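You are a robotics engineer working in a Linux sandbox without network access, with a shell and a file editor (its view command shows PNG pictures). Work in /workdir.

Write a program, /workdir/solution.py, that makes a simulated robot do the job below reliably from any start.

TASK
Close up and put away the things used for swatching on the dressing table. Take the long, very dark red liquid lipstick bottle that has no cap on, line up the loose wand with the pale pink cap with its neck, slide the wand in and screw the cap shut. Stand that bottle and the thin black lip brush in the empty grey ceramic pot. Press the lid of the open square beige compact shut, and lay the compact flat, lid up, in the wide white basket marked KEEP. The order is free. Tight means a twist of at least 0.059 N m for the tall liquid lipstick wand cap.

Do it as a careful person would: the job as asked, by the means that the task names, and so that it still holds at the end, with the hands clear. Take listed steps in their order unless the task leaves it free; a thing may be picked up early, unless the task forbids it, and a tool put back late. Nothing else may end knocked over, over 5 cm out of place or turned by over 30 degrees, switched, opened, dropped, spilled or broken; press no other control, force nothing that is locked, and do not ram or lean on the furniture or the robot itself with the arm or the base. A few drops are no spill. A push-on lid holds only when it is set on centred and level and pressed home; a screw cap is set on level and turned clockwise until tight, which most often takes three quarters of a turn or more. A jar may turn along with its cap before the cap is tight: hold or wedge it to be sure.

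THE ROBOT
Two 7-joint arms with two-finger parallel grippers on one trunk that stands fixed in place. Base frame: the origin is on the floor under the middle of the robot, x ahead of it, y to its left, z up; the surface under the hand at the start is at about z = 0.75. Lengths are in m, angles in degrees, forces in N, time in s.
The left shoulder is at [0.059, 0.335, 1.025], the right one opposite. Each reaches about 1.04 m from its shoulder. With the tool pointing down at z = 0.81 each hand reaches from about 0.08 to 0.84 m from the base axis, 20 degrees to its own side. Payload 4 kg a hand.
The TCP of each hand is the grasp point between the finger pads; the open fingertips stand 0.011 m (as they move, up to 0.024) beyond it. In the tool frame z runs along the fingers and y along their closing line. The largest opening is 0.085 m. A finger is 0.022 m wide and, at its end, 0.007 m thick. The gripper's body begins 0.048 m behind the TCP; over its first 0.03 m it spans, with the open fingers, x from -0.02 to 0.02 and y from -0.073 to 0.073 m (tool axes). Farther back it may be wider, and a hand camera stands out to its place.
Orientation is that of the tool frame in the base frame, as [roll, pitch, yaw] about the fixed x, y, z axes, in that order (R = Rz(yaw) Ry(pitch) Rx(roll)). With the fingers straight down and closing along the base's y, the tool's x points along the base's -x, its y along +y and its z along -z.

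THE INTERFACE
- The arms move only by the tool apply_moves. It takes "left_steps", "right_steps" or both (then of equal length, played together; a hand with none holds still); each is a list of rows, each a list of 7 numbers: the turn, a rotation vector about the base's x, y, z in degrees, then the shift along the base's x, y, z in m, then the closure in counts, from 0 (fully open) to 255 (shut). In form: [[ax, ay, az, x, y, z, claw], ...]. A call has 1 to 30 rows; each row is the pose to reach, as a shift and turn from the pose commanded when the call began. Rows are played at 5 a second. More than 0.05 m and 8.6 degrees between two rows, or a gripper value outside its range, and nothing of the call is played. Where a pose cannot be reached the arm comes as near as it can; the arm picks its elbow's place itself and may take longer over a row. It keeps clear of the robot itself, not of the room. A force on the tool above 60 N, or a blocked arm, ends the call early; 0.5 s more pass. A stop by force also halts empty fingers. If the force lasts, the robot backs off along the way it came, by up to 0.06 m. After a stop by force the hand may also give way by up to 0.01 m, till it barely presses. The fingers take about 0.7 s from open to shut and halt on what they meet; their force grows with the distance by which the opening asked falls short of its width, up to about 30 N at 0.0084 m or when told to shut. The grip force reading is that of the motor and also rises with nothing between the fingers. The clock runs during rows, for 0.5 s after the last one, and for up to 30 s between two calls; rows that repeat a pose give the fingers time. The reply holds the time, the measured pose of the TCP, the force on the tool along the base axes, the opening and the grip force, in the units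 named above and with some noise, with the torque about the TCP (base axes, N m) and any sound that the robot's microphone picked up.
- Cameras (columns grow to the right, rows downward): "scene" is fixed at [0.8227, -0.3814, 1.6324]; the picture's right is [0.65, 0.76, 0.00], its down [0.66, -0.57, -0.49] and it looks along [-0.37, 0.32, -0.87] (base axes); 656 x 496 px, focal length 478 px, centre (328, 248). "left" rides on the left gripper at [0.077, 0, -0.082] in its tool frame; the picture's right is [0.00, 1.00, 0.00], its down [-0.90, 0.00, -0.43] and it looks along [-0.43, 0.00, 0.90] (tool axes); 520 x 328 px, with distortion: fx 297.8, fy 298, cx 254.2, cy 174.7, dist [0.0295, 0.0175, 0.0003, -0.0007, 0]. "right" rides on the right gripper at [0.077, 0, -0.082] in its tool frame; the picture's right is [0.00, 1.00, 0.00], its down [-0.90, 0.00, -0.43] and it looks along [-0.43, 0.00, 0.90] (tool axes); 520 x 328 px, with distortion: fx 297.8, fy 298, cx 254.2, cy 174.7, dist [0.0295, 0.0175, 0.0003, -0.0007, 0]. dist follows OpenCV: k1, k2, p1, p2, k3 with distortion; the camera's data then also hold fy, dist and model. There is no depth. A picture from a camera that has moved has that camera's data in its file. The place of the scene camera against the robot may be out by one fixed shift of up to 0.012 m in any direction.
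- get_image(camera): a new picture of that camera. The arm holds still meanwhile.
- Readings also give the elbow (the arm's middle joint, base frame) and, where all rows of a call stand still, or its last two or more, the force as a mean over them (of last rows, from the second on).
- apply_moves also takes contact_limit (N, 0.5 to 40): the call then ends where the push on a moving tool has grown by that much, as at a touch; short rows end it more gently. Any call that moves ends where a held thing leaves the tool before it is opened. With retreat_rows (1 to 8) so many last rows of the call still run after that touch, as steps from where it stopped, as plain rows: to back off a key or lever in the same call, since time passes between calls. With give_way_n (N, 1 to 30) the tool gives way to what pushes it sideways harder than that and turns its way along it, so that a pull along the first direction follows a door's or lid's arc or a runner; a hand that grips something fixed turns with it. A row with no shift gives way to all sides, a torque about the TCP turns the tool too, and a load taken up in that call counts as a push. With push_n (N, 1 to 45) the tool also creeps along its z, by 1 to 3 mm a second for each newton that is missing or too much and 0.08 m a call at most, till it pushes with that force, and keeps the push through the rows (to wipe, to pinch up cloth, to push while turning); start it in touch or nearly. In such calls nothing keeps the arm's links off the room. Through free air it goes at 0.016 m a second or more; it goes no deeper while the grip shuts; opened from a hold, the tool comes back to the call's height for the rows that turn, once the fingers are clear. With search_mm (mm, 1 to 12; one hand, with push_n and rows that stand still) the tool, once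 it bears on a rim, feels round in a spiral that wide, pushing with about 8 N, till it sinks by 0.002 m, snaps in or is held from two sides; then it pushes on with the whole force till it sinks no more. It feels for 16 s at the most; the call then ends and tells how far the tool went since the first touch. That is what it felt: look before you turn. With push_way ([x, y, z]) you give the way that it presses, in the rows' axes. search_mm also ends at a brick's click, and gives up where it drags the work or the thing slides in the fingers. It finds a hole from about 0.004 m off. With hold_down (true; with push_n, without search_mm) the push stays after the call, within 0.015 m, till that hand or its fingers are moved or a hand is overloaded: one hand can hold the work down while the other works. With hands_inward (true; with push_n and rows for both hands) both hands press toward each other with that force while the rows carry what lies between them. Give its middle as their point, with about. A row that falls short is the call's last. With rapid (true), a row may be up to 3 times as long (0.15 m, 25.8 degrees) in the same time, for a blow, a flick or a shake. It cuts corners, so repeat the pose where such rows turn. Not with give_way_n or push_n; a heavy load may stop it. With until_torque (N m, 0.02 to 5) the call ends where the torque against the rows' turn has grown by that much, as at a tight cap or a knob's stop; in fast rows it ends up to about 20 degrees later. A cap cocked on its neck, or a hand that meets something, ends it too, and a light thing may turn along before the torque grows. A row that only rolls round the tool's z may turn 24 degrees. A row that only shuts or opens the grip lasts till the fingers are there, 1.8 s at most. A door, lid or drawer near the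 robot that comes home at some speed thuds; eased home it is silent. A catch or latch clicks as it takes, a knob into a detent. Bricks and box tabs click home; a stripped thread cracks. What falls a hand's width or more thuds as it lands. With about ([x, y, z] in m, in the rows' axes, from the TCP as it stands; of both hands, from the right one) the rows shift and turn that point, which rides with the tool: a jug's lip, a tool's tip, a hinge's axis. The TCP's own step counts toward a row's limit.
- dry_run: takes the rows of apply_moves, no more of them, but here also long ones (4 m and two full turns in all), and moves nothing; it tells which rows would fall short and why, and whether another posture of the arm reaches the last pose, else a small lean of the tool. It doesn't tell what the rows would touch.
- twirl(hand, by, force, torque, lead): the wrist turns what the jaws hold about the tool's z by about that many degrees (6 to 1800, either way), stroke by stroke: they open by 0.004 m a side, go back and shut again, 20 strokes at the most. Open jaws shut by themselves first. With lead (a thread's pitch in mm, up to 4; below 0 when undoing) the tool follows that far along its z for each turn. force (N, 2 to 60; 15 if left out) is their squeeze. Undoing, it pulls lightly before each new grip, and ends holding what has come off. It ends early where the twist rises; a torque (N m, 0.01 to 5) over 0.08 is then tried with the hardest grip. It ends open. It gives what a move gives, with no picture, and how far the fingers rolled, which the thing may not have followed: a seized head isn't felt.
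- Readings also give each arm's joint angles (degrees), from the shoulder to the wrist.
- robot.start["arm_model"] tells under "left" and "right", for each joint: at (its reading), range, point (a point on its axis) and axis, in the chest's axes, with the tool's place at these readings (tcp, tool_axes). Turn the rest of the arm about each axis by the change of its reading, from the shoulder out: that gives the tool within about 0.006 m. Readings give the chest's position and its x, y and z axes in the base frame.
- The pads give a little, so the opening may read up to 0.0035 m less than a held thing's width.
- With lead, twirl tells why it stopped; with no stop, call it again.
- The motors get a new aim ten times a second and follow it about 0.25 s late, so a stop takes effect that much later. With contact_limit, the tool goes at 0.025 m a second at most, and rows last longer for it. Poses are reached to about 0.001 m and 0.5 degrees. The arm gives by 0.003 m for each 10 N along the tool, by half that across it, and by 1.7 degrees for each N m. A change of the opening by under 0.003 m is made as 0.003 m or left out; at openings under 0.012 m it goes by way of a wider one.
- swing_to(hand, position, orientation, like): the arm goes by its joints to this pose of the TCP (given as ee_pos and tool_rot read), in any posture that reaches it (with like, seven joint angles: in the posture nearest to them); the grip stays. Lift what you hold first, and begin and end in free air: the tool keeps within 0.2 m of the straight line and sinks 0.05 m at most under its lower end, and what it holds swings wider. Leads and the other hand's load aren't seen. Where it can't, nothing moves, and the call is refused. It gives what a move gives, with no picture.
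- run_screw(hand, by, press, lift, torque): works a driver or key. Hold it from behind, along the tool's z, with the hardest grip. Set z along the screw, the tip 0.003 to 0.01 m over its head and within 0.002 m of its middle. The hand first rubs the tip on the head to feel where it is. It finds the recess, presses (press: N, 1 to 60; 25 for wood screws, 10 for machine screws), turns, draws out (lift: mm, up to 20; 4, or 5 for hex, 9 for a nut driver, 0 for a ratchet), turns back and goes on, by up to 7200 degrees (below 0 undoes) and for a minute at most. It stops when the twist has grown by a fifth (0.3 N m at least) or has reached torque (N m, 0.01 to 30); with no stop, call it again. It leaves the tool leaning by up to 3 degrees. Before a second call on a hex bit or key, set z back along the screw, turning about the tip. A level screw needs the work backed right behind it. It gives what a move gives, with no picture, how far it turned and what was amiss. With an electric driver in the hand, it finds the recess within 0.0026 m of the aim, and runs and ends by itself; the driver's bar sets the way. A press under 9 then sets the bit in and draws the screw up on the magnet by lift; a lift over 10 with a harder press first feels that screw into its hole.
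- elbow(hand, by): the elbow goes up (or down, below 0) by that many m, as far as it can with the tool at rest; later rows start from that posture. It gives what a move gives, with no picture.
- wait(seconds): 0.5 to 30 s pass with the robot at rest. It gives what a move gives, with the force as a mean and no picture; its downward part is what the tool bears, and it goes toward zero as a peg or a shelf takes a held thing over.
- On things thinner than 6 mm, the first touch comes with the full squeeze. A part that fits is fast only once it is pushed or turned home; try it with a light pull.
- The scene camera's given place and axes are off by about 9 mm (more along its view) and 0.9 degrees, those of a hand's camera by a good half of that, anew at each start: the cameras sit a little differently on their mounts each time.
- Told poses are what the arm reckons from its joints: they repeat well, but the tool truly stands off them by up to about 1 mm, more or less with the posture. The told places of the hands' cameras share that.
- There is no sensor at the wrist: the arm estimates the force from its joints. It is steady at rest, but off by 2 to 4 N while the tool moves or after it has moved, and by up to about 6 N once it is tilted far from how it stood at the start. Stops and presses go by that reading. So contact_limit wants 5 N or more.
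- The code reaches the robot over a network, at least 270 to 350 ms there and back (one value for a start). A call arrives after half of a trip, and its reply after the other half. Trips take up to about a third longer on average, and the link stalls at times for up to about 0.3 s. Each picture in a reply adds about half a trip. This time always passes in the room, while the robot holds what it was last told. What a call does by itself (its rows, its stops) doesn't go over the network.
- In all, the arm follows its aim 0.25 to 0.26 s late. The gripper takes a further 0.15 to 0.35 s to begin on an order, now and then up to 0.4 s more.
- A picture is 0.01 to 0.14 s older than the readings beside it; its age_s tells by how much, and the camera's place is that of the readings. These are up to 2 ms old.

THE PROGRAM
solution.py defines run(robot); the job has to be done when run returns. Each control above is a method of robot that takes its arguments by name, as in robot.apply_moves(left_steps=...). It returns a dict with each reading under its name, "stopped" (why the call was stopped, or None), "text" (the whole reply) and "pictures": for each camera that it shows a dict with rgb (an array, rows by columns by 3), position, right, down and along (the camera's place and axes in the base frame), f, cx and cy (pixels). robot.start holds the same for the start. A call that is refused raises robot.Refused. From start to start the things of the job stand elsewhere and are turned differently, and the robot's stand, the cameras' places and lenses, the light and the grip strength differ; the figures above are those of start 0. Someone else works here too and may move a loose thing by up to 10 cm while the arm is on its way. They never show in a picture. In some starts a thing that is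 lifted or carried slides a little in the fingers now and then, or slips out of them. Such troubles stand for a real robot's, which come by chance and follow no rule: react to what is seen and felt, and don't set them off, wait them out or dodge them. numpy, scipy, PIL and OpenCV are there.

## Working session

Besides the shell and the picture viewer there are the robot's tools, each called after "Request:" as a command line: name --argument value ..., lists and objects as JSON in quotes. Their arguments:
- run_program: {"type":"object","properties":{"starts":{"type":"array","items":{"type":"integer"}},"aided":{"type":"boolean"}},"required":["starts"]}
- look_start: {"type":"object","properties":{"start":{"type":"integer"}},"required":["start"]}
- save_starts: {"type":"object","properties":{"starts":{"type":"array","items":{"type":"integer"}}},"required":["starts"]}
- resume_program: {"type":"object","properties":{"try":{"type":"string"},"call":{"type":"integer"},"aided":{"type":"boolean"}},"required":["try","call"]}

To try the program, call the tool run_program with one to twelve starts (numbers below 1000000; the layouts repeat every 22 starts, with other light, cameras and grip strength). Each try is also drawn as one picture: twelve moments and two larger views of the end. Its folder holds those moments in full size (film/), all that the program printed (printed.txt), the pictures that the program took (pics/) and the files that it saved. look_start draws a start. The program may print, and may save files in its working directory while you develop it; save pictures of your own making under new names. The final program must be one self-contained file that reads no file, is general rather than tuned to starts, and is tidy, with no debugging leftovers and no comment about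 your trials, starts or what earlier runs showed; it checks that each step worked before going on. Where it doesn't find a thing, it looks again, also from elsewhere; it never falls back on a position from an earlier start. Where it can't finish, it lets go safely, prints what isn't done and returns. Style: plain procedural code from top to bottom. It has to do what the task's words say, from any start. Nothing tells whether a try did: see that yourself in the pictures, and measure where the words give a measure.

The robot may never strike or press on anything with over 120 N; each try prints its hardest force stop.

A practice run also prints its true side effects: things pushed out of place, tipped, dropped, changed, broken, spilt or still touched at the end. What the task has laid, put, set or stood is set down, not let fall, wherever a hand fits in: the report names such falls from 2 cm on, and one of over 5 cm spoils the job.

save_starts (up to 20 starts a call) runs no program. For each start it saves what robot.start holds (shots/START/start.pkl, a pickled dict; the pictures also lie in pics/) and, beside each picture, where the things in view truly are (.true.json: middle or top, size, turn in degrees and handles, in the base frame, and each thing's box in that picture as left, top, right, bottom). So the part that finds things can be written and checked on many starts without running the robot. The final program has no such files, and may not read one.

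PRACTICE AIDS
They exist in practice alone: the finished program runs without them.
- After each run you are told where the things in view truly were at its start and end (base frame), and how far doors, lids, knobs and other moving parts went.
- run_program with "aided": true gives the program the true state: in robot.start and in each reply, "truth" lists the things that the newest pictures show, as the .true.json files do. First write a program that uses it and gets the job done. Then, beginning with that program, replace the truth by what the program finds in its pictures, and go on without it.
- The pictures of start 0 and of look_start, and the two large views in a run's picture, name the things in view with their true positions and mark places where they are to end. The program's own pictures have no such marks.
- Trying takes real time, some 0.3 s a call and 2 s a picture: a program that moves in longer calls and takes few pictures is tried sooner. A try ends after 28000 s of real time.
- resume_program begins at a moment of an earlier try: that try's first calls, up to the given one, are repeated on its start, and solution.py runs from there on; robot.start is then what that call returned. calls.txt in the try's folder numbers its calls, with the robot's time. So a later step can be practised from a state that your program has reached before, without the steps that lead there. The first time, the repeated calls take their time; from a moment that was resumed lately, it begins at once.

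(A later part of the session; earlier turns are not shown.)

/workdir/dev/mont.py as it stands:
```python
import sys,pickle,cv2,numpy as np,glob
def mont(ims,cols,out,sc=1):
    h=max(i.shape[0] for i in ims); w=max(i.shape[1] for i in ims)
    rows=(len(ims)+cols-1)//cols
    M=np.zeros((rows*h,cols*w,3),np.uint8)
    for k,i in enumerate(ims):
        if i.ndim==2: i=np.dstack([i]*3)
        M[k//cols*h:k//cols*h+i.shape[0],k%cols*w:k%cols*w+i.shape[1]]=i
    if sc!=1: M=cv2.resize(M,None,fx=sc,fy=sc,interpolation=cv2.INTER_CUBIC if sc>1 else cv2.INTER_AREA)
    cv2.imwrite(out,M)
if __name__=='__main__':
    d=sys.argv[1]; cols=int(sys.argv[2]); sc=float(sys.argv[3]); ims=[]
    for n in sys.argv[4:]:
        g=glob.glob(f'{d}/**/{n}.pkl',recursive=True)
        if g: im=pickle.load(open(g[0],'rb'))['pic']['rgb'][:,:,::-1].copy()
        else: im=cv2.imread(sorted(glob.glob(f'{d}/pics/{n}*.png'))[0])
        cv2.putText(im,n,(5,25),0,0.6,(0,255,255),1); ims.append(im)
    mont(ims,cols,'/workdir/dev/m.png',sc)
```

```bash
cd /workdir; sed -n 960,1404p solution.py
```

```text
    def moving_effort(option):
        mover, at, _, tilt = option
        return (grip_effort(mover, name, places[name], option[1:], obstacles(name))
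                + 0.2 * (mover != hand) + 0.5 * (at != CARRY_POINTS[name][0]) + tilt / 60)

    if not locate(robot, name):
        return False
    if next_effort(places[name], obstacles(name)) < 0.5:
        return True
    mover, *moving_grip = min(itertools.product(SIDE, CARRY_POINTS[name], (1, -1), (0, 20)), key=moving_effort)
    return take(robot, mover, name, moving_grip) and lay_aside(robot, mover, next_effort)


def free_hands(robot):
    """Lay down whatever is still held, and bring both hands to rest."""
    for hand in SIDE:
        if hand in holds and not still_held(hand):
            release(robot, hand)
    for hand in SIDE:
        for _ in range(3):
            if hand in holds and still_held(hand):
                make_room(robot, hand)
                lay_aside(robot, hand)
        if hand in holds:
            if still_held(hand):
                feel(robot, hand, pose(hand)[0] * [1, 1, 0] + (TABLE + 0.025) * UP, pose(hand)[1])
            release(robot, hand)
    for hand in SIDE:
        park(robot, hand)


# ---------------------------------------------------------------- the compact

def lid_push(place, angle, yaw):
    """The pose at which the shut fingers bear on the back of the lid, near its free edge, at this lid angle."""
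    reach = 0.058 * heading(0, angle) + 0.005 * heading(0, angle + 90)
    finger = 0.011 if yaw == 0 else 0.007
    p = placed(reach + [-COMPACT_HALF - finger, 0, COMPACT_BASE + fingertip(0)], place)
    return p, tilted(turn(UP, yaw) @ place[1], 0)


def shut_compact(robot):
    """Push the lid down along its arc, press it home and see that it stays shut."""
    name = locate(robot, "open compact", "compact")
    if not name:
        return False
    angles = (97, 80, 65, 50, 35, 20, 10) if name == "open compact" else (50, 35, 20, 10)
    points = obstacles(name)
    hand, yaw = min(itertools.product(SIDE, (0, 90, -90)), key=lambda option: sum(
        effort(option[0], *lid_push(places[name], angle, option[1]), 0, points) for angle in (angles[0], 0))
        + 0.3 * np.linalg.norm(pose(option[0])[0] - places[name][0]))
    make_room(robot, hand)
    openings[hand] = 0
    p, axes = lid_push(places[name], angles[0], yaw)
    if not travel(robot, hand, p + 0.018 * UP, axes) or not still_there(look(robot, hand), name):
        return False
    for angle in angles:
        if not move(robot, hand, *lid_push(places[name], angle, yaw), step=0.005, contact_limit=2 * TOUCH):
            return False
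    p, axes = lid_push(places[name], 0, yaw)
    for force in (6, 12, 24):
        readings["heard"] = ""
        touched = not move(robot, hand, p - 0.012 * UP, axes, step=0.002, contact_limit=force)
        height = pose(hand)[0][2] - p[2]
        if "click" in str(readings["heard"]) or (touched and force > 6 and -0.004 < height < 0.002):
            places["compact"] = places.pop(name)
            return rise(robot, hand, TABLE + 0.13) and locate(robot, "compact", "open compact") == "compact"
    return False


def seen_in_basket(robot):
    """Whether the compact lies shut and lid up on the basket's floor."""
    view = look_down(robot, places["basket"][0], 0.42)
    (score, compact), (basket_score, basket) = (find_on_table(view, name) for name in ("compact", "basket"))
    if score < SURE or basket_score < LIKELY or not lid_up(view, compact):
        return False
    corners = (outline("compact", compact) - basket[0]) @ frame(UP, basket[1])
    return (abs(corners[:, :2]) < np.subtract(BASKET_HALF, 0.006)).all()


def compact_plan():
    """The best hand, lean of the fingers, side to take the compact by, and place for it in the basket."""
    def easiest(hand, tilt, options):
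        return min(((extra + 2 * grip_effort(hand, "compact", place, (0, 1, tilt), points), place)
                    for extra, place in options), key=lambda option: option[0])

    points, plans = obstacles("compact"), []
    (centre, way), basket = places["compact"], places["basket"]
    quarters = [turn(UP, yaw) for yaw in (0, 90, 180, 270)]
    sides = [(0, (centre, quarter @ way)) for quarter in quarters]
    spots = [(3 * np.hypot(x, 2 * y), (placed(np.array([x, y, 0.002]), basket), quarter @ basket[1]))
             for x in (-0.04, -0.02, 0, 0.02, 0.04) for y in (-0.02, 0, 0.02) for quarter in quarters]
    for hand, tilt in itertools.product(SIDE, (0, 10, 20)):
        (taking, side), (laying, spot) = easiest(hand, tilt, sides), easiest(hand, tilt, spots)
        plans.append((taking + laying + tilt / 40, hand, tilt, side, spot))
    return min(plans, key=lambda plan: plan[0])[1:]


def turn_over(robot, giver):
    """Pass the compact to the other hand, which takes it from the opposite face."""
    taker, toward = OTHER[giver], SIDE[giver] * LEFT
    meeting, depth = np.array([facts["edge"] + 0.13, 0, TABLE + 0.16]), fingertip(2 * COMPACT_HALF) + 0.002
    p, axes = meeting + (COMPACT_SHUT - depth) * toward, frame(toward, AHEAD)
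    openings[taker] = WIDEST
    if (travel(robot, giver, *holding(giver, 0, meeting, UP, toward)) and travel(robot, taker, p - HOVER * toward, axes)
            and move(robot, taker, p, axes, step=0.005, contact_limit=2 * TOUCH)):
        set_fingers(robot, taker, 0)
        holds[taker] = ("compact", depth * UP, AHEAD)
        del holds[giver]
        set_fingers(robot, giver, WIDEST)
        shift(robot, giver, HOVER * toward, step=0.02)


def stow_compact(robot):
    """Shut the compact and lay it in the basket, lid up."""
    if not facts["lid shut"] or locate(robot, "compact", "open compact") != "compact":
        facts["lid shut"] = shut_compact(robot)
    if not facts["lid shut"]:
        return False
    view = look_down(robot, places["compact"][0], 0.28)
    if not still_there(view, "compact") or not locate(robot, "basket"):
        return False
    upside_down = not lid_up(view, places["compact"])
    hand, tilt, places["compact"], spot = compact_plan()
    if not take(robot, hand, "compact", (0, 1, tilt)):
        return False
    if upside_down:
        turn_over(robot, hand)
        return False
    return lay(robot, hand, spot) and seen_in_basket(robot)


# ---------------------------------------------------------------- the liquid lipstick

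def bottle_poses(spot):
    """The right hand's poses over a spot: with the neck toward the wand, and with the bottle near upright."""
    lying, upright = heading(150, 20), heading(85, 65)
    return (holding("right", LENGTH["bottle"], spot + 0.07 * UP, lying, turn(lying, -55) @ frame(lying, UP)[:, 0]),
            holding("right", 0, spot + 0.006 * UP - 0.03 * LEFT, upright))


def lowered(hand, p, axes):
    """The pose under this one at which the held rod touches the table."""
    name, origin, way = holds[hand]
    lowest = min((p + axes @ (origin + at * way))[2] for at in (0, LENGTH[name])) - RADIUS[name]
    return p - (lowest - TABLE) * UP, axes


def work_spot():
    """A spot well in from the edge with room for both hands; bare table behind the neck counts more after a miss."""
    points = obstacles()

    def cost(spot):
        clutter = sum(max(0, 0.04 - np.linalg.norm((points - spot)[:, :2] - behind, axis=1).min())
                      for behind in ([0.058, 0.066], [0.04, 0.095], [0, -0.044]))
        goals = bottle_poses(spot)
        low = lowered("right", *goals[0])
        return (sum(effort("right", *goal, 0.02, points) for goal in goals) + 3 * headroom("right", low, low)
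                + (3 + 10 * facts["misses"]) * clutter + abs(spot[1] + 0.1) + 3 * abs(spot[0] - facts["edge"] - 0.185))

    return min(table_grid(facts["edge"] + 0.085, facts["edge"] + 0.19, 0.18, TABLE, 0.02).reshape(-1, 3), key=cost)


def wand_pose(gap):
    """The left hand's pose with the wand in line with the bottle and its tip this far before the neck."""
    mouth, way = held("right", LENGTH["bottle"])
    return holding("left", LENGTH["wand"], mouth + gap * way, -way, turn(way, 30) @ frame(way, UP)[:, 0])


def present(robot, hand, p, axes):
    """Carry a rod low over the table till it is under this pose, and raise it only there."""
    return carry(robot, hand, *lowered(hand, p, axes)) and move(robot, hand, p, axes)


def line_up(robot, spot):
    """Bring the wand's tip right before the neck, as both hand cameras see it."""
    gap = 0.02
    for _ in range(7):
        if gap > 0.01 and not move(robot, "right", *bottle_poses(spot)[0]):
            return False
        if not move(robot, "left", *wand_pose(gap)):
            return False
        views = [look(robot, hand) for hand in SIDE]
        fits = [fit_hold(hand, views, "held " + holds[hand][0]) for hand in SIDE]
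        (mouth, way), (tip, wand_way) = held("right", LENGTH["bottle"]), held("left", LENGTH["wand"])
        seen = min(score for score, _ in fits) > LIKELY
        in_line = np.linalg.norm(np.cross(tip - mouth, way)) < 0.002 and angle_between(way, -wand_way) < 4
        if seen and in_line and gap < 0.01:
            return True
        if not seen and max(moved for _, moved in fits) < 0.003 and gap < 0.01:
            return False
        gap = 0.02 if max(moved for _, moved in fits) > 0.01 else 0.006
    return False


def insert_wand(robot, spot):
    """Slide the wand in till its cap sits on the neck, and let go of the cap."""
    for _ in range(3):
        if not line_up(robot, spot):
            facts["misses"] += 1
            return False
        way = held("right")[1]
        if move(robot, "left", *wand_pose(-0.012), step=0.002, contact_limit=TOUCH):
            home = feel(robot, "left", *wand_pose(-WAND_DEPTH), -way) < 0.004
            if still_held("right") and (home or not still_held("left")):
                del holds["left"]
                holds["right"] = ("capped bottle", *holds["right"][1:])
                set_fingers(robot, "left", opening_for("wand"))
                return shift(robot, "left", -0.08 * pose("left")[1][:, 2], step=0.02)
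        if not all(map(still_held, holds)) or not move(robot, "left", *wand_pose(0.02), step=0.01):
            return False
    return False


def cap_pose(gap):
    """The left hand's pose in line with the cap, this far back from gripping it."""
    top, way = held("right", LENGTH["capped bottle"])
    return top + (0.009 + gap) * way, frame(-way, heading(10))


def twist_cap(robot, degrees, torque):
    """Turn the cap by up to so many degrees; whether the twist rose to this torque."""
    openings["left"] = opening_for("wand")
    move(robot, "left", *cap_pose(0), step=0.01)
    lead = THREAD_PITCH if degrees > 0 else -THREAD_PITCH
    reply = note(robot.twirl(hand="left", by=degrees, force=15, lead=lead, torque=torque))
    facts["turned"] += np.copysign(reply.get("fingers rolled", 0), degrees)
    return "twist" in (reply["stopped"] or "")


def seat_cap(robot):
    """Push the cap along the bottle till it bears on the neck."""
    set_fingers(robot, "left", 0)
    if readings["left_grip_width"] < RADIUS["wand"]:
        return False
    seated = not move(robot, "left", *cap_pose(-0.02), step=0.002, contact_limit=TOUCH)
    set_fingers(robot, "left", opening_for("wand"))
    return seated and still_held("right")


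def tighten_cap(robot):
    """Turn the cap till it stands the full twist; one that binds within three quarters of a turn is cocked."""
    for _ in range(12):
        if twist_cap(robot, 120, SNUG):
            snug_at = facts["turned"]
            if twist_cap(robot, 60, TIGHT) and facts["turned"] - snug_at < 30:
                if facts["turned"] > 270:
                    return True
                for _ in range(int(facts["turned"] // 60) + 1):
                    twist_cap(robot, -60, 2 * TIGHT)
                facts["turned"] = 0.0
                return False
        if not still_held("right"):
            break
    return False


def screw_cap(robot, spot):
    """Hold the bottle near upright just over the table, and screw its cap tight."""
    p, axes = bottle_poses(spot)[1]
    if not rise(robot, "left", TABLE + 0.2) or not move(robot, "right", p + 0.01 * UP, axes):
        return False
    move(robot, "right", p, axes, step=0.003, contact_limit=TOUCH)
    openings["left"] = opening_for("wand")
    for _ in range(3):
        if not still_held("right") or not move(robot, "left", *cap_pose(0.045)):
            return False
        score, moved = fit_hold("right", [look(robot, hand) for hand in SIDE], "top of capped bottle")
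        if moved < 0.008:
            break
    tight = (score > 0.6 and move(robot, "left", *cap_pose(0), step=0.005, contact_limit=2 * TOUCH)
             and seat_cap(robot) and tighten_cap(robot))
    set_fingers(robot, "left", opening_for("wand"))
    move(robot, "left", *cap_pose(0.05), step=0.01)
    return tight and still_held("right")


def close_lipstick(robot):
    """Slide the wand into the bottle, unless it is in already, screw the cap tight and lay the lipstick down."""
    name = locate(robot, "capped bottle", "bottle")
    if name == "capped bottle":
        if not lay_ready(robot, name, "right", BODY_GRIP) or not take(robot, "right", name, BODY_GRIP):
            return False
        spot = work_spot()
        rise(robot, "right", TABLE + 0.1)
    else:
        if not lay_ready(robot, "wand", "left", WAND_GRIP, 0.18) or not lay_ready(robot, "bottle", "right", BODY_GRIP):
            return False
        if not take(robot, "right", "bottle", BODY_GRIP):
            return False
        spot = work_spot()
        if not present(robot, "right", *bottle_poses(spot)[0]) or not take(robot, "left", "wand", WAND_GRIP):
            return False
        if not present(robot, "left", *wand_pose(0.03)) or not insert_wand(robot, spot):
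            return False
    if not screw_cap(robot, spot):
        return False
    make_room(robot, "right")
    lay_aside(robot, "right", lambda place, points: grip_effort(
        "right", "capped bottle", place, POT_GRIPS["capped bottle"], points))
    return True


# ---------------------------------------------------------------- the pot

def seen_in_pot(robot, name):
    """Look at the pot from both sides and from above till the rod shows in it."""
    for offset in (0.13, -0.13, 0):
        score, top = find_in_pot(look_down(robot, places["pot"][0] + offset * LEFT, 0.38, "right"), name)
        if score > (LIKELY + SURE) / 2:
            facts["top of " + name] = top
            missing.pop(name, None)
            return True
    return False


def pot_pose(offset, height, side):
    """The pose with the rod upright, its foot at this offset and height in the pot, and the hand on this side."""
    return holding("right", 0, places["pot"][0] + offset + height * UP, UP, side)


def beside(side):
    return 0.06 * side + 0.05 * np.cross(UP, side)


def pot_side(name):
    """The side from which the right hand reaches into the pot most easily."""
    points = obstacles("pot")
    return min((heading(yaw) for yaw in range(110, 200, 10)), key=lambda side: (
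        effort("right", *pot_pose(0, POT_FLOOR, side), 0.03, points)
        + strain("right", *pot_pose(beside(side), OVER_POT[name], side)) + angle_between(side, -AHEAD) / 100))


def pot_spots(side):
    """Where to stand a rod, best first: clear of the lipstick, and off the far half, which a handle may overhang."""
    if "top of capped bottle" not in facts:
        return [0.006 * LEFT - 0.004 * AHEAD, -0.005 * AHEAD]
    top = facts["top of capped bottle"]
    cap = places["pot"][0] + top + np.vstack([circle(RADIUS["bottle"], z, 12) for z in (0, -0.01, -0.02)])
    spots = [0.016 * heading(yaw) for yaw in range(90, 271, 20)]
    return sorted((spot for spot in spots if np.linalg.norm((spot - top)[:2]) > ROOM), key=lambda spot: (
        crowding(*pot_pose(spot, POT_FLOOR, side), 0.012, cap) - 50 * np.linalg.norm((spot - top)[:2])))[:4]


def carry_to_pot(robot, name, side):
    """Turn the rod upright and carry it low to the pot's side."""
    here, points = (held("right", 0.05)[0] - places["pot"][0]) * [1, 1, 0], obstacles()
    p, axes = min((pot_pose(here, 0, turn(UP, -yaw) @ side) for yaw in range(0, 100, 10)),
                  key=lambda upright: effort("right", *upright, 0.02, points))
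    lift = headroom("right", pose("right"), (p, axes), pot_pose(beside(side), 0, side)) + 0.008
    stops = [(p + lift * UP, axes), pot_pose(beside(side), lift, side)]
    return shift(robot, "right", lift * UP) and all(move(robot, "right", *stop) for stop in stops)


def poise(robot, name, side):
    """Hold the rod beside the pot, higher than the rim, and see that neither of them has shifted."""
    as_taken, from_above = holds["right"], places["pot"]
    if not still_held("right") or not move(robot, "right", *pot_pose(beside(side), OVER_POT[name], side)):
        return False
    view = look(robot, "right")
    score, slid = fit_hold("right", [view], "foot of " + name)
    if score < LIKELY or slid > 0.009 or not still_there(view, "pot"):
        return False
    holds["right"], places["pot"] = as_taken, from_above
    return True


def lower_into_pot(robot, name, side):
    """Lower the rod till it stands on the pot's floor, hidden by the wall, or else bring it back beside the pot."""
    for spot in pot_spots(side):
        if not poise(robot, name, side):
            break
        if move(robot, "right", *pot_pose(spot, OVER_POT[name], side), step=0.02):
            short = feel(robot, "right", *pot_pose(spot, POT_FLOOR, side))
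            shows = match(look(robot, "right"), "foot of " + name, *(row[None] for row in held("right")), 0.003)[0]
            if short < 0.012 and shows < 0.6 and still_held("right"):
                return True
            move(robot, "right", *pot_pose(spot, OVER_POT[name] + min(short, 0.03), side), step=0.02)
        shift(robot, "right", beside(side))
    return False


def stand_in_pot(robot, name):
    """Take a rod near its top, turn it upright and set it down in the pot."""
    if not locate(robot, "pot"):
        return False
    if "top of capped bottle" in facts:
        seen_in_pot(robot, "capped bottle")
    if not lay_ready(robot, name, "right", POT_GRIPS[name]):
        return name not in places and not holds and seen_in_pot(robot, name)
    if not take(robot, "right", name, POT_GRIPS[name]):
        return False
    side = pot_side(name)
    if not carry_to_pot(robot, name, side) or not lower_into_pot(robot, name, side):
        return False
    release(robot, "right")
    del places[name]
    shift(robot, "right", -0.07 * pose("right")[1][:, 2], step=0.01)
    rise(robot, "right", TABLE + 0.21)
    return seen_in_pot(robot, name)


# ---------------------------------------------------------------- the job

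def attempt(robot, step, *arguments):
    """Try a step till it has worked; each try starts with empty hands and a new look."""
    for _ in range(10):
        try:
            worked = step(robot, *arguments)
        except robot.Refused as refusal:
            print("A move was refused:", refusal)
            worked = False
        free_hands(robot)
        if worked:
            return True
        for name in sorted(UPRIGHT_GRIPS.keys() & missing.keys()):
            take_upright(robot, name)
            free_hands(robot)
    return False


def run(robot):
    for store in (readings, mounts, places, missing, holds, takes, facts):
        store.clear()
    note(robot.start)
    openings.update(left=WIDEST, right=WIDEST)
    facts.update({"edge": 0.42, "lid shut": False, "misses": 0, "turned": 0.0})
    survey(robot)
    compact = attempt(robot, stow_compact)
    cap = attempt(robot, close_lipstick)
    bottle = cap and attempt(robot, stand_in_pot, "capped bottle")
    brush = attempt(robot, stand_in_pot, "brush")

    # What was put away first has to be there still.
    if bottle and not ("pot" in places and seen_in_pot(robot, "capped bottle")):
        bottle = attempt(robot, stand_in_pot, "capped bottle")
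    if compact and not seen_in_basket(robot):
        compact = attempt(robot, stow_compact)
    free_hands(robot)

    jobs = {"shut the compact": facts["lid shut"], "lay the compact in the basket": compact,
            "screw the lipstick shut": cap, "stand the lipstick in the pot": bottle,
            "stand the brush in the pot": brush}
    undone = [job for job, done in jobs.items() if not done]
    print("Not done: " + "; ".join(undone) + "." if undone else "Done.")
```

```bash
cd /workdir; python3 dev/mont.py runs/035_start210 3 1 119 136 137 139 140 308 321 322 324 325 417 432 433 435 436 447 448; sed -n 105,150p runs/035_start210/calls.txt | tr '\n' ';'
```

```text
105 222.1 s apply_moves;106 223.2 s apply_moves;107 223.6 s get_image;108 224.2 s get_image;109 226.7 s apply_moves;110 227.1 s get_image;111 227.7 s get_image;112 230.5 s apply_moves;113 233.0 s apply_moves;114 234.3 s apply_moves;115 236.7 s apply_moves;116 237.8 s apply_moves;117 239.5 s apply_moves;118 241.2 s apply_moves;119 243.3 s apply_moves;120 247.0 s apply_moves;121 257.1 s swing_to;122 258.8 s apply_moves;123 261.9 s apply_moves;124 263.2 s apply_moves;125 265.2 s apply_moves;126 266.8 s apply_moves;127 268.0 s apply_moves;128 269.7 s apply_moves;129 271.1 s apply_moves;130 272.4 s apply_moves;131 276.5 s apply_moves;132 289.0 s swing_to;133 290.9 s apply_moves;134 291.4 s get_image;135 294.7 s apply_moves;136 295.1 s get_image;137 298.1 s apply_moves;138 302.2 s apply_moves;139 304.4 s apply_moves;140 304.8 s get_image;141 307.1 s apply_moves;142 309.1 s apply_moves;143 311.7 s apply_moves;144 312.8 s apply_moves;145 314.5 s apply_moves;146 316.9 s apply_moves;147 318.4 s apply_moves;148 323.7 s apply_moves;149 325.8 s apply_moves;150 327.8 s apply_moves;
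```

View /workdir/dev/m.png

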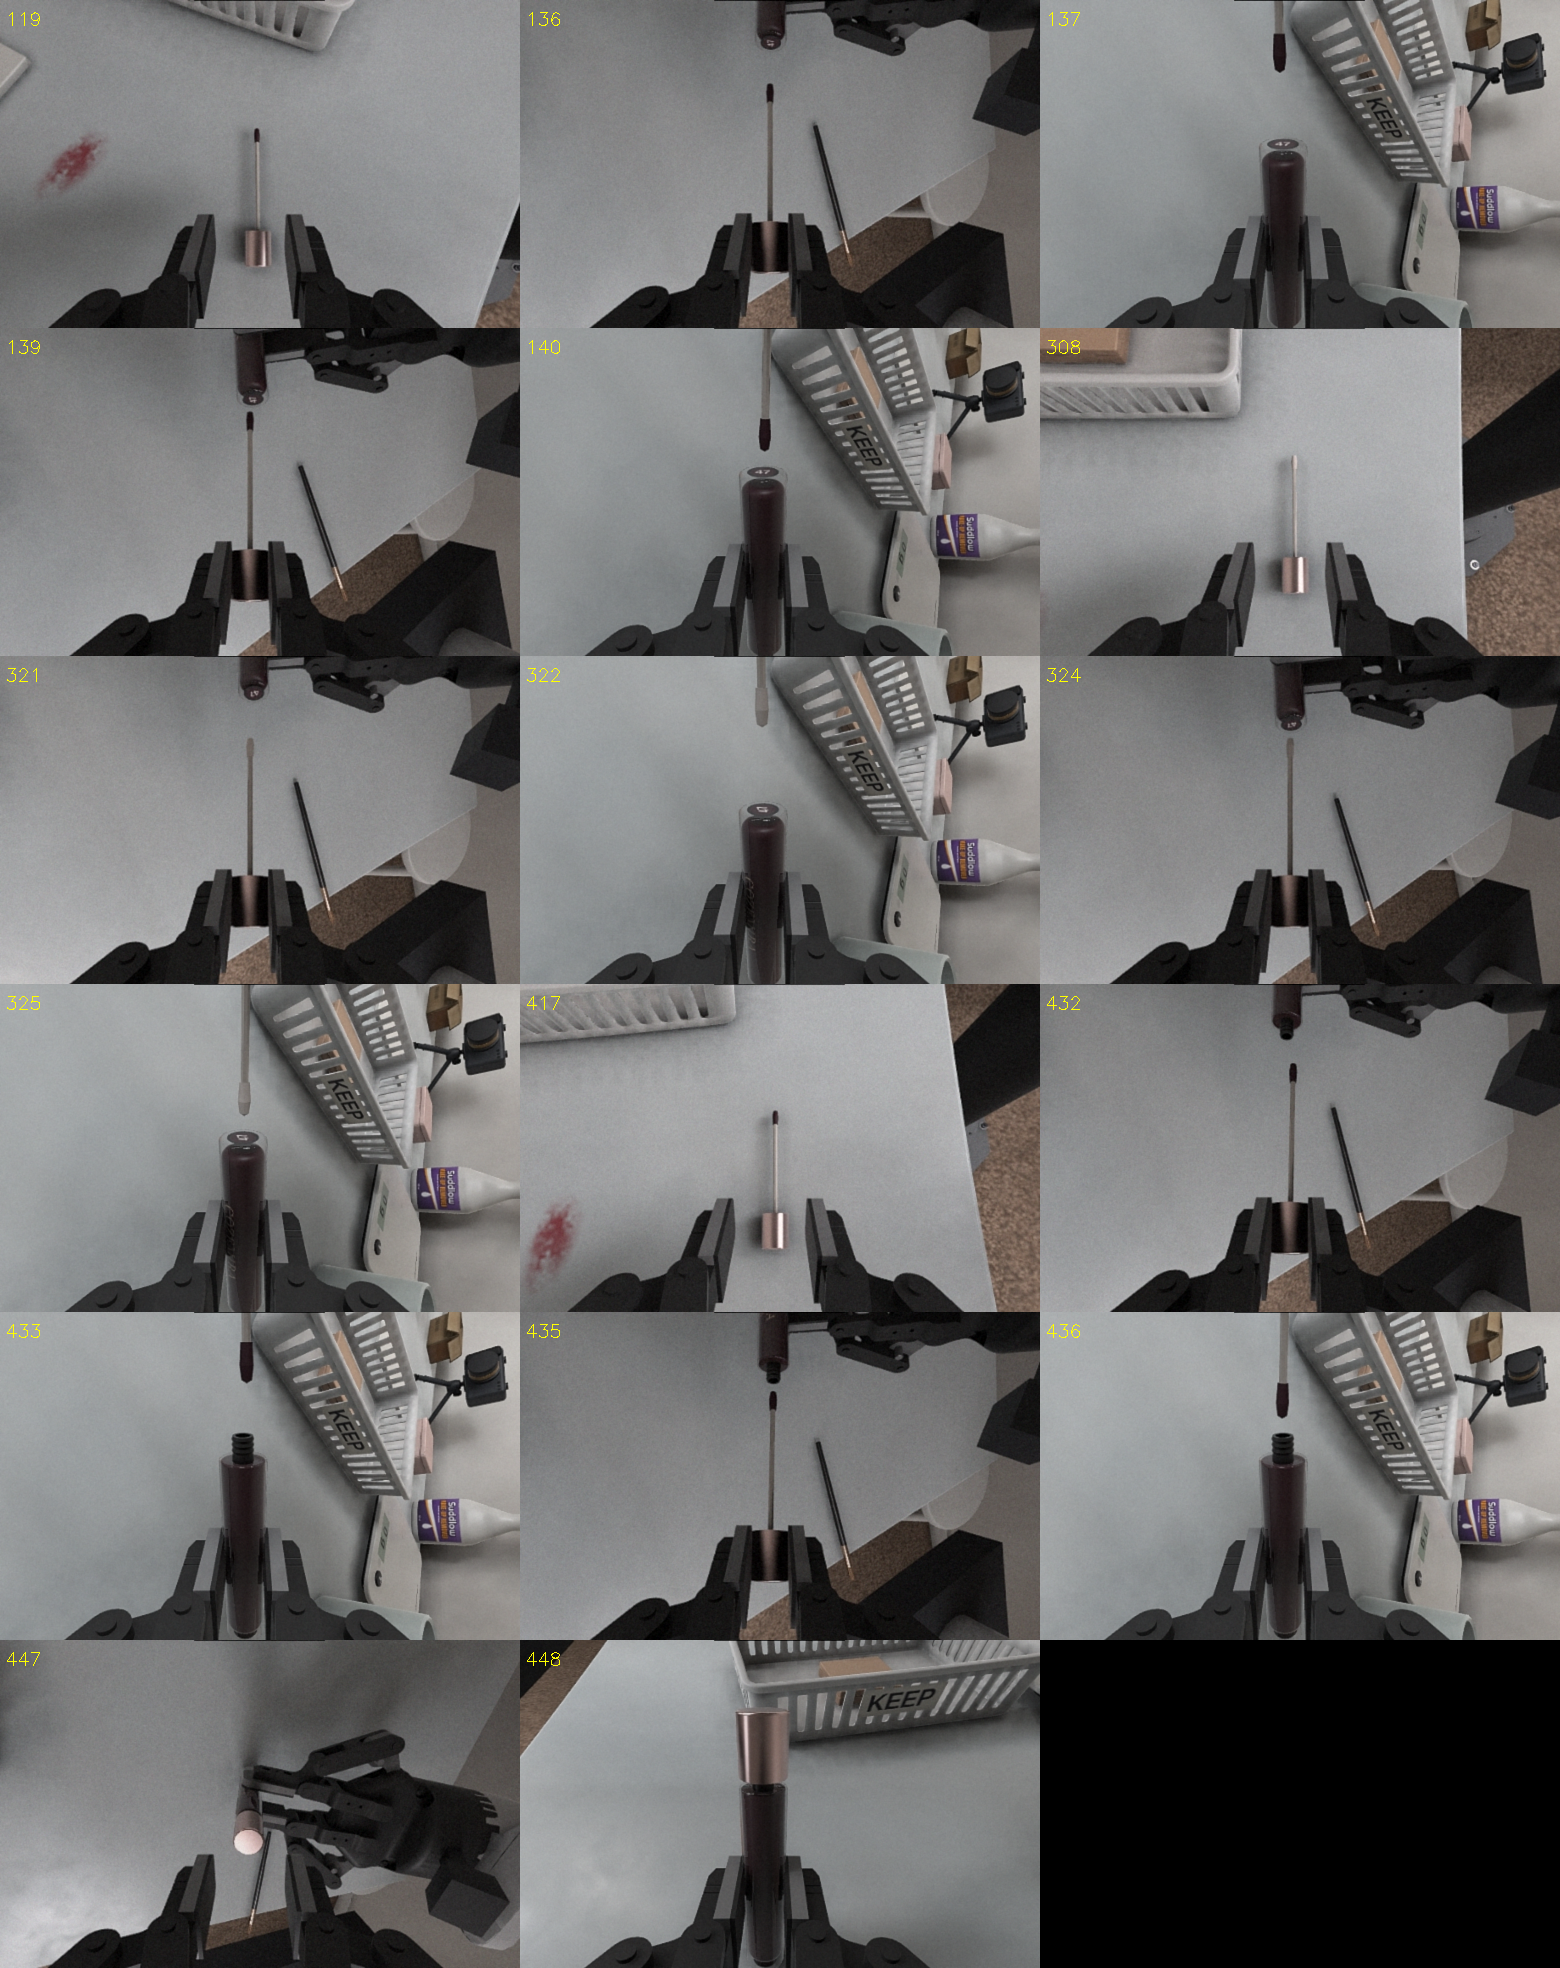

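```bash
cd /workdir; python3 dev/mont.py runs/035_start210 3 1 072 074 078 096 103 197 200 218 220 223 227 230 248 260 284 287 289 292 295 394 396 399 403 406; cat runs/035_start210/pics/103_right.json; ls dev src; cat build.sh
```

```text
{"position": [0.4631, 0.1473, 0.9146], "right": [-0.0139, -0.9999, -0.005], "down": [-0.9019, 0.0103, 0.4318], "along": [-0.4318, 0.0105, -0.902], "f": 297.8, "cx": 254.2, "cy": 174.7, "fy": 298.0, "dist": [0.0295, 0.0175, 0.0003, -0.0007, 0], "model": "radial", "age_s": 0.024}dev:
base.py
common.py
e1.py
e2.py
e3.py
e4.py
e5.py
e6.py
ends.py
flown.py
k1.py
k2.py
k3.py
k4.py
kin.py
lg.sh
lid.pkl
m.png
m0.png
m1.png
m2.png
m3.png
mont.py
mounts.pkl
p1.py
p2.py
p3.py
p4.py
p5.py
p6.py
p7.py
pick.py
plan.py
plan_old.py
show.py
spots.py
sub.py
sum.py
t1.py
t10.py
t11.py
t12.py
t13.py
t14.py
t15.py
t16.py
t17.py
t18.py
t2.py
t3.py
t4.py
t5.py
t6.py
t7.py
t8.py
t9.py
tab.py
v1.py
vis.py

src:
a_motion.py
b_camera.py
c_models.py
d_task.py
e_bump.py
e_collect.py
e_collect2.py
e_flip.py
e_inject.py
e_upright.py
e_wait.py
z_harness.py
#!/bin/bash
# ./build.sh -> with harness; ./build.sh final -> clean
cd /workdir/src
if [ "$1" = final ]; then cat a_motion.py b_camera.py c_models.py d_task.py > ../solution.py; else cat a_motion.py b_camera.py c_models.py d_task.py $1 z_harness.py > ../solution.py; fi
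python3 -c "
import runpy; runpy.run_path('/workdir/solution.py')"
```

View /workdir/dev/m.png

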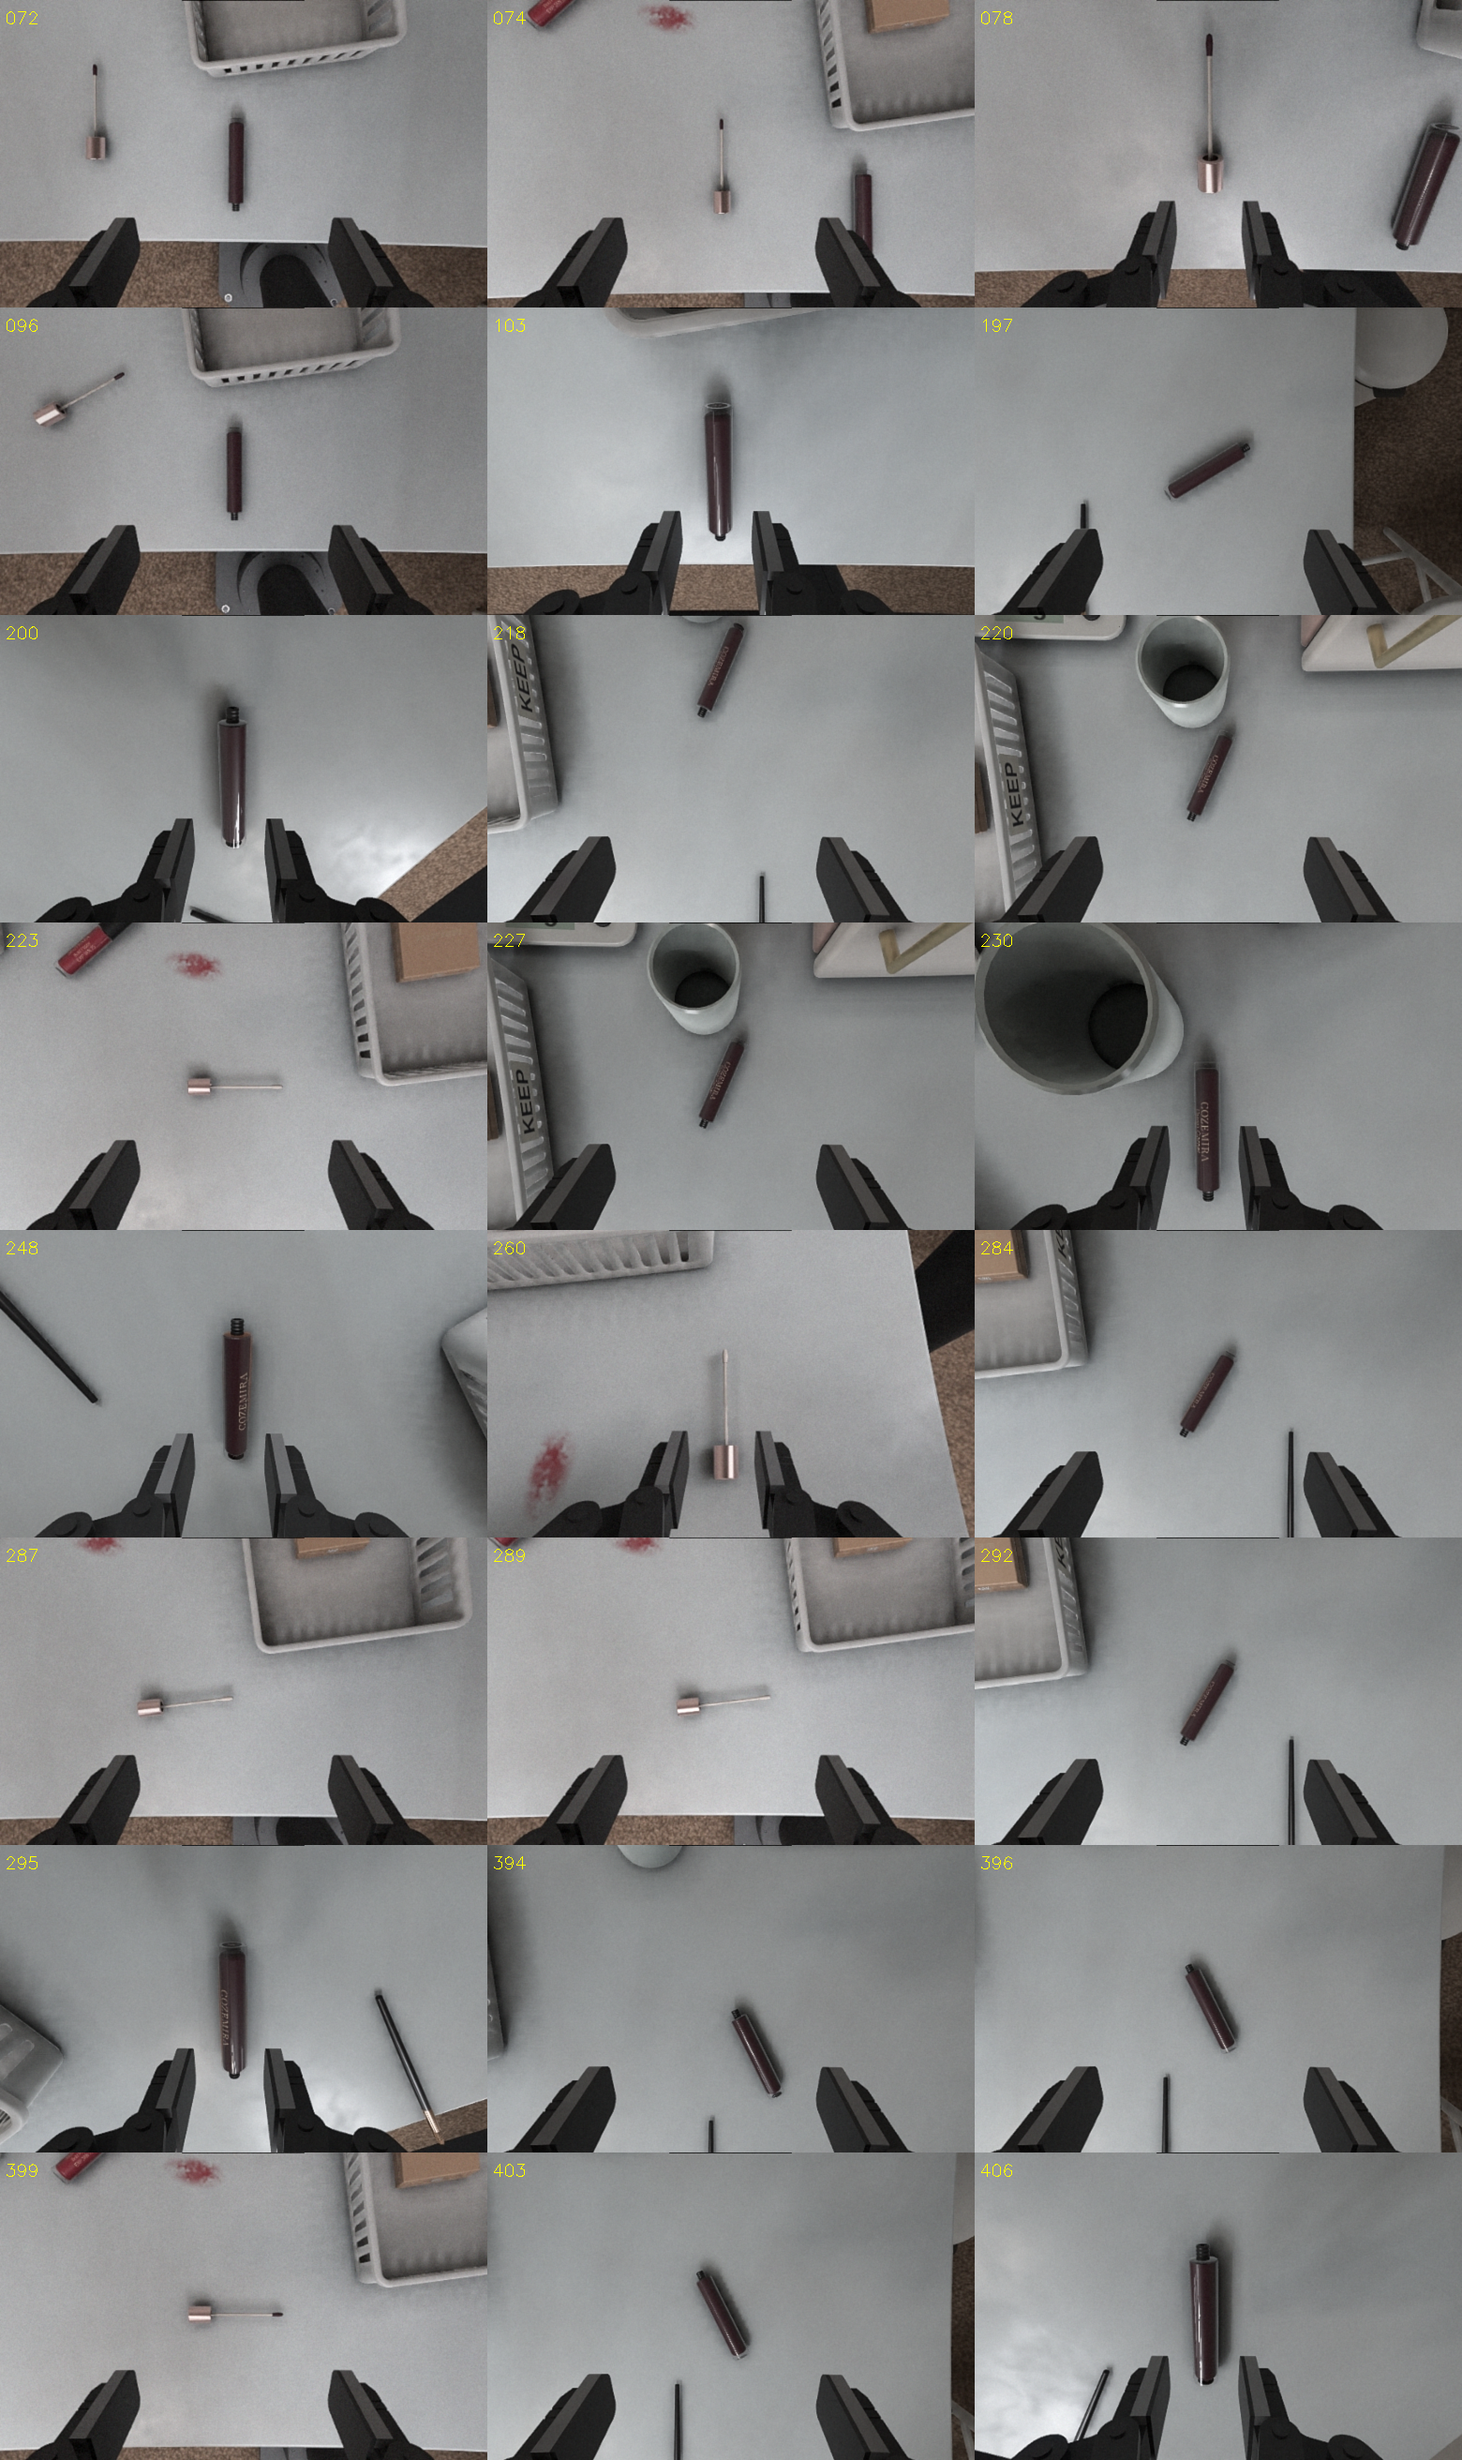

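```bash
cd /workdir/dev; cat common.py; echo ------; cat t18.py; echo -----; cat t17.py; echo ----; cat t16.py; ls ../runs | wc -l; ls ../runs/033_start134 | head -20; nproc
```

```text
import json,pickle,numpy as np,cv2
def load(s):
    return pickle.load(open(f'/workdir/shots/{s}/start.pkl','rb'))
def truth(s):
    T={}
    for c in ('left','right','scene'):
        for t in json.load(open(f'/workdir/shots/{s}/pics/000_{c}.true.json'))['things']:
            T[t['name']+('_goal' if 'top' in t else '')]=t
    return T
def hd(a): return np.array([np.cos(np.radians(a)),np.sin(np.radians(a)),0])
def true_places(T):
    """T: dict by name -> places as the program keeps them."""
    P={}
    def flat(c,z=0.75): return np.array([c[0],c[1],z])
    if 'keep basket' in T: P['basket']=(flat(T['keep basket']['centre']),hd(T['keep basket']['yaw']))
    if 'brush pot' in T: P['pot']=(flat(T['brush pot']['centre']),hd(0))
    if 'blush compact' in T:
        shut='blush compact lid' in T and T['blush compact lid']['now']<20
        P['compact' if shut else 'open compact']=(flat(T['blush compact']['centre']),hd(T['blush compact']['yaw']-90))
    for n,k,L,r,sg in (('bottle','tall liquid lipstick',.092,.0085,1),('wand','tall liquid lipstick wand cap',.094,.0085,-1),('brush','lip brush',.148,.0035,1)):
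        if k in T:
            d=sg*hd(T[k]['yaw']-90); P[n]=(flat(T[k]['centre'],.75+r)-d*L/2,d)
    return P
------
from vis import *
for d in shots('024_start160',['202','203','292','293']):
    v=view_of(d); holds.update(d['holds']); m=held('right',.092)[0]; r=m-v['position']; print(d['id'],m.round(3),'cam-neck',(-r).round(3),'table hit',(r*(TABLE-m[2])/r[2]).round(3))
-----
from vis import *
for a in sys.argv[1:]:
    r,name,*c=a.split(':')
    for d in shots(r.replace('/','_start'),c):
        v=view_of(d); s,p=find_on_table(v,name); print(r,d['id'],name,round(s,2),p and np.round(p,4).tolist())
----
from vis import *
import vis,t15
S={}
alts={'old':MODELS['top of capped bottle'],'shiny':MODELS['held capped bottle']}
for d in shots('0[12][0-9]_*',['@seen_in_pot']):
    if d['run'][:3]<'017' or 'pot' not in d['places']: continue
    v=view_of(d); places.clear(); places.update(d['places']); T=d['T']
    inp=np.linalg.norm(np.subtract(T['tall liquid lipstick']['centre'][:2],places['pot'][0][:2]))<.03
    for k,m in alts.items():
        MODELS['top of capped bottle']=m
        S.setdefault((k,bool(inp)),[]).append((round(float(find_in_pot(v,'capped bottle')[0]),2),d['run'][1:3]+'/'+d['run'][9:]+':'+d['id'][:3]))
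for k,s in S.items(): print(k,len(s),sorted(s,reverse=not k[1])[:7])
facts['edge']=.405; places['pot']=(np.array([ 0.7305, -0.304 ,  0.75  ]),AHEAD)
for n in (195,197,199):
    v=t15.load('023_start160',n)
    for k,m in alts.items():
        MODELS['top of capped bottle']=m; print(n,k,find_in_pot(v,'capped bottle')[0])
161
calls.txt
film
film.png
log.txt
pics
printed.txt
solution.py
v000l.pkl
v000r.pkl
v004l.pkl
v006l.pkl
v009r.pkl
v011r.pkl
v013r.pkl
v016r.pkl
v027r.pkl
v029r.pkl
v032l.pkl
v035l.pkl
v050l.pkl
2
```

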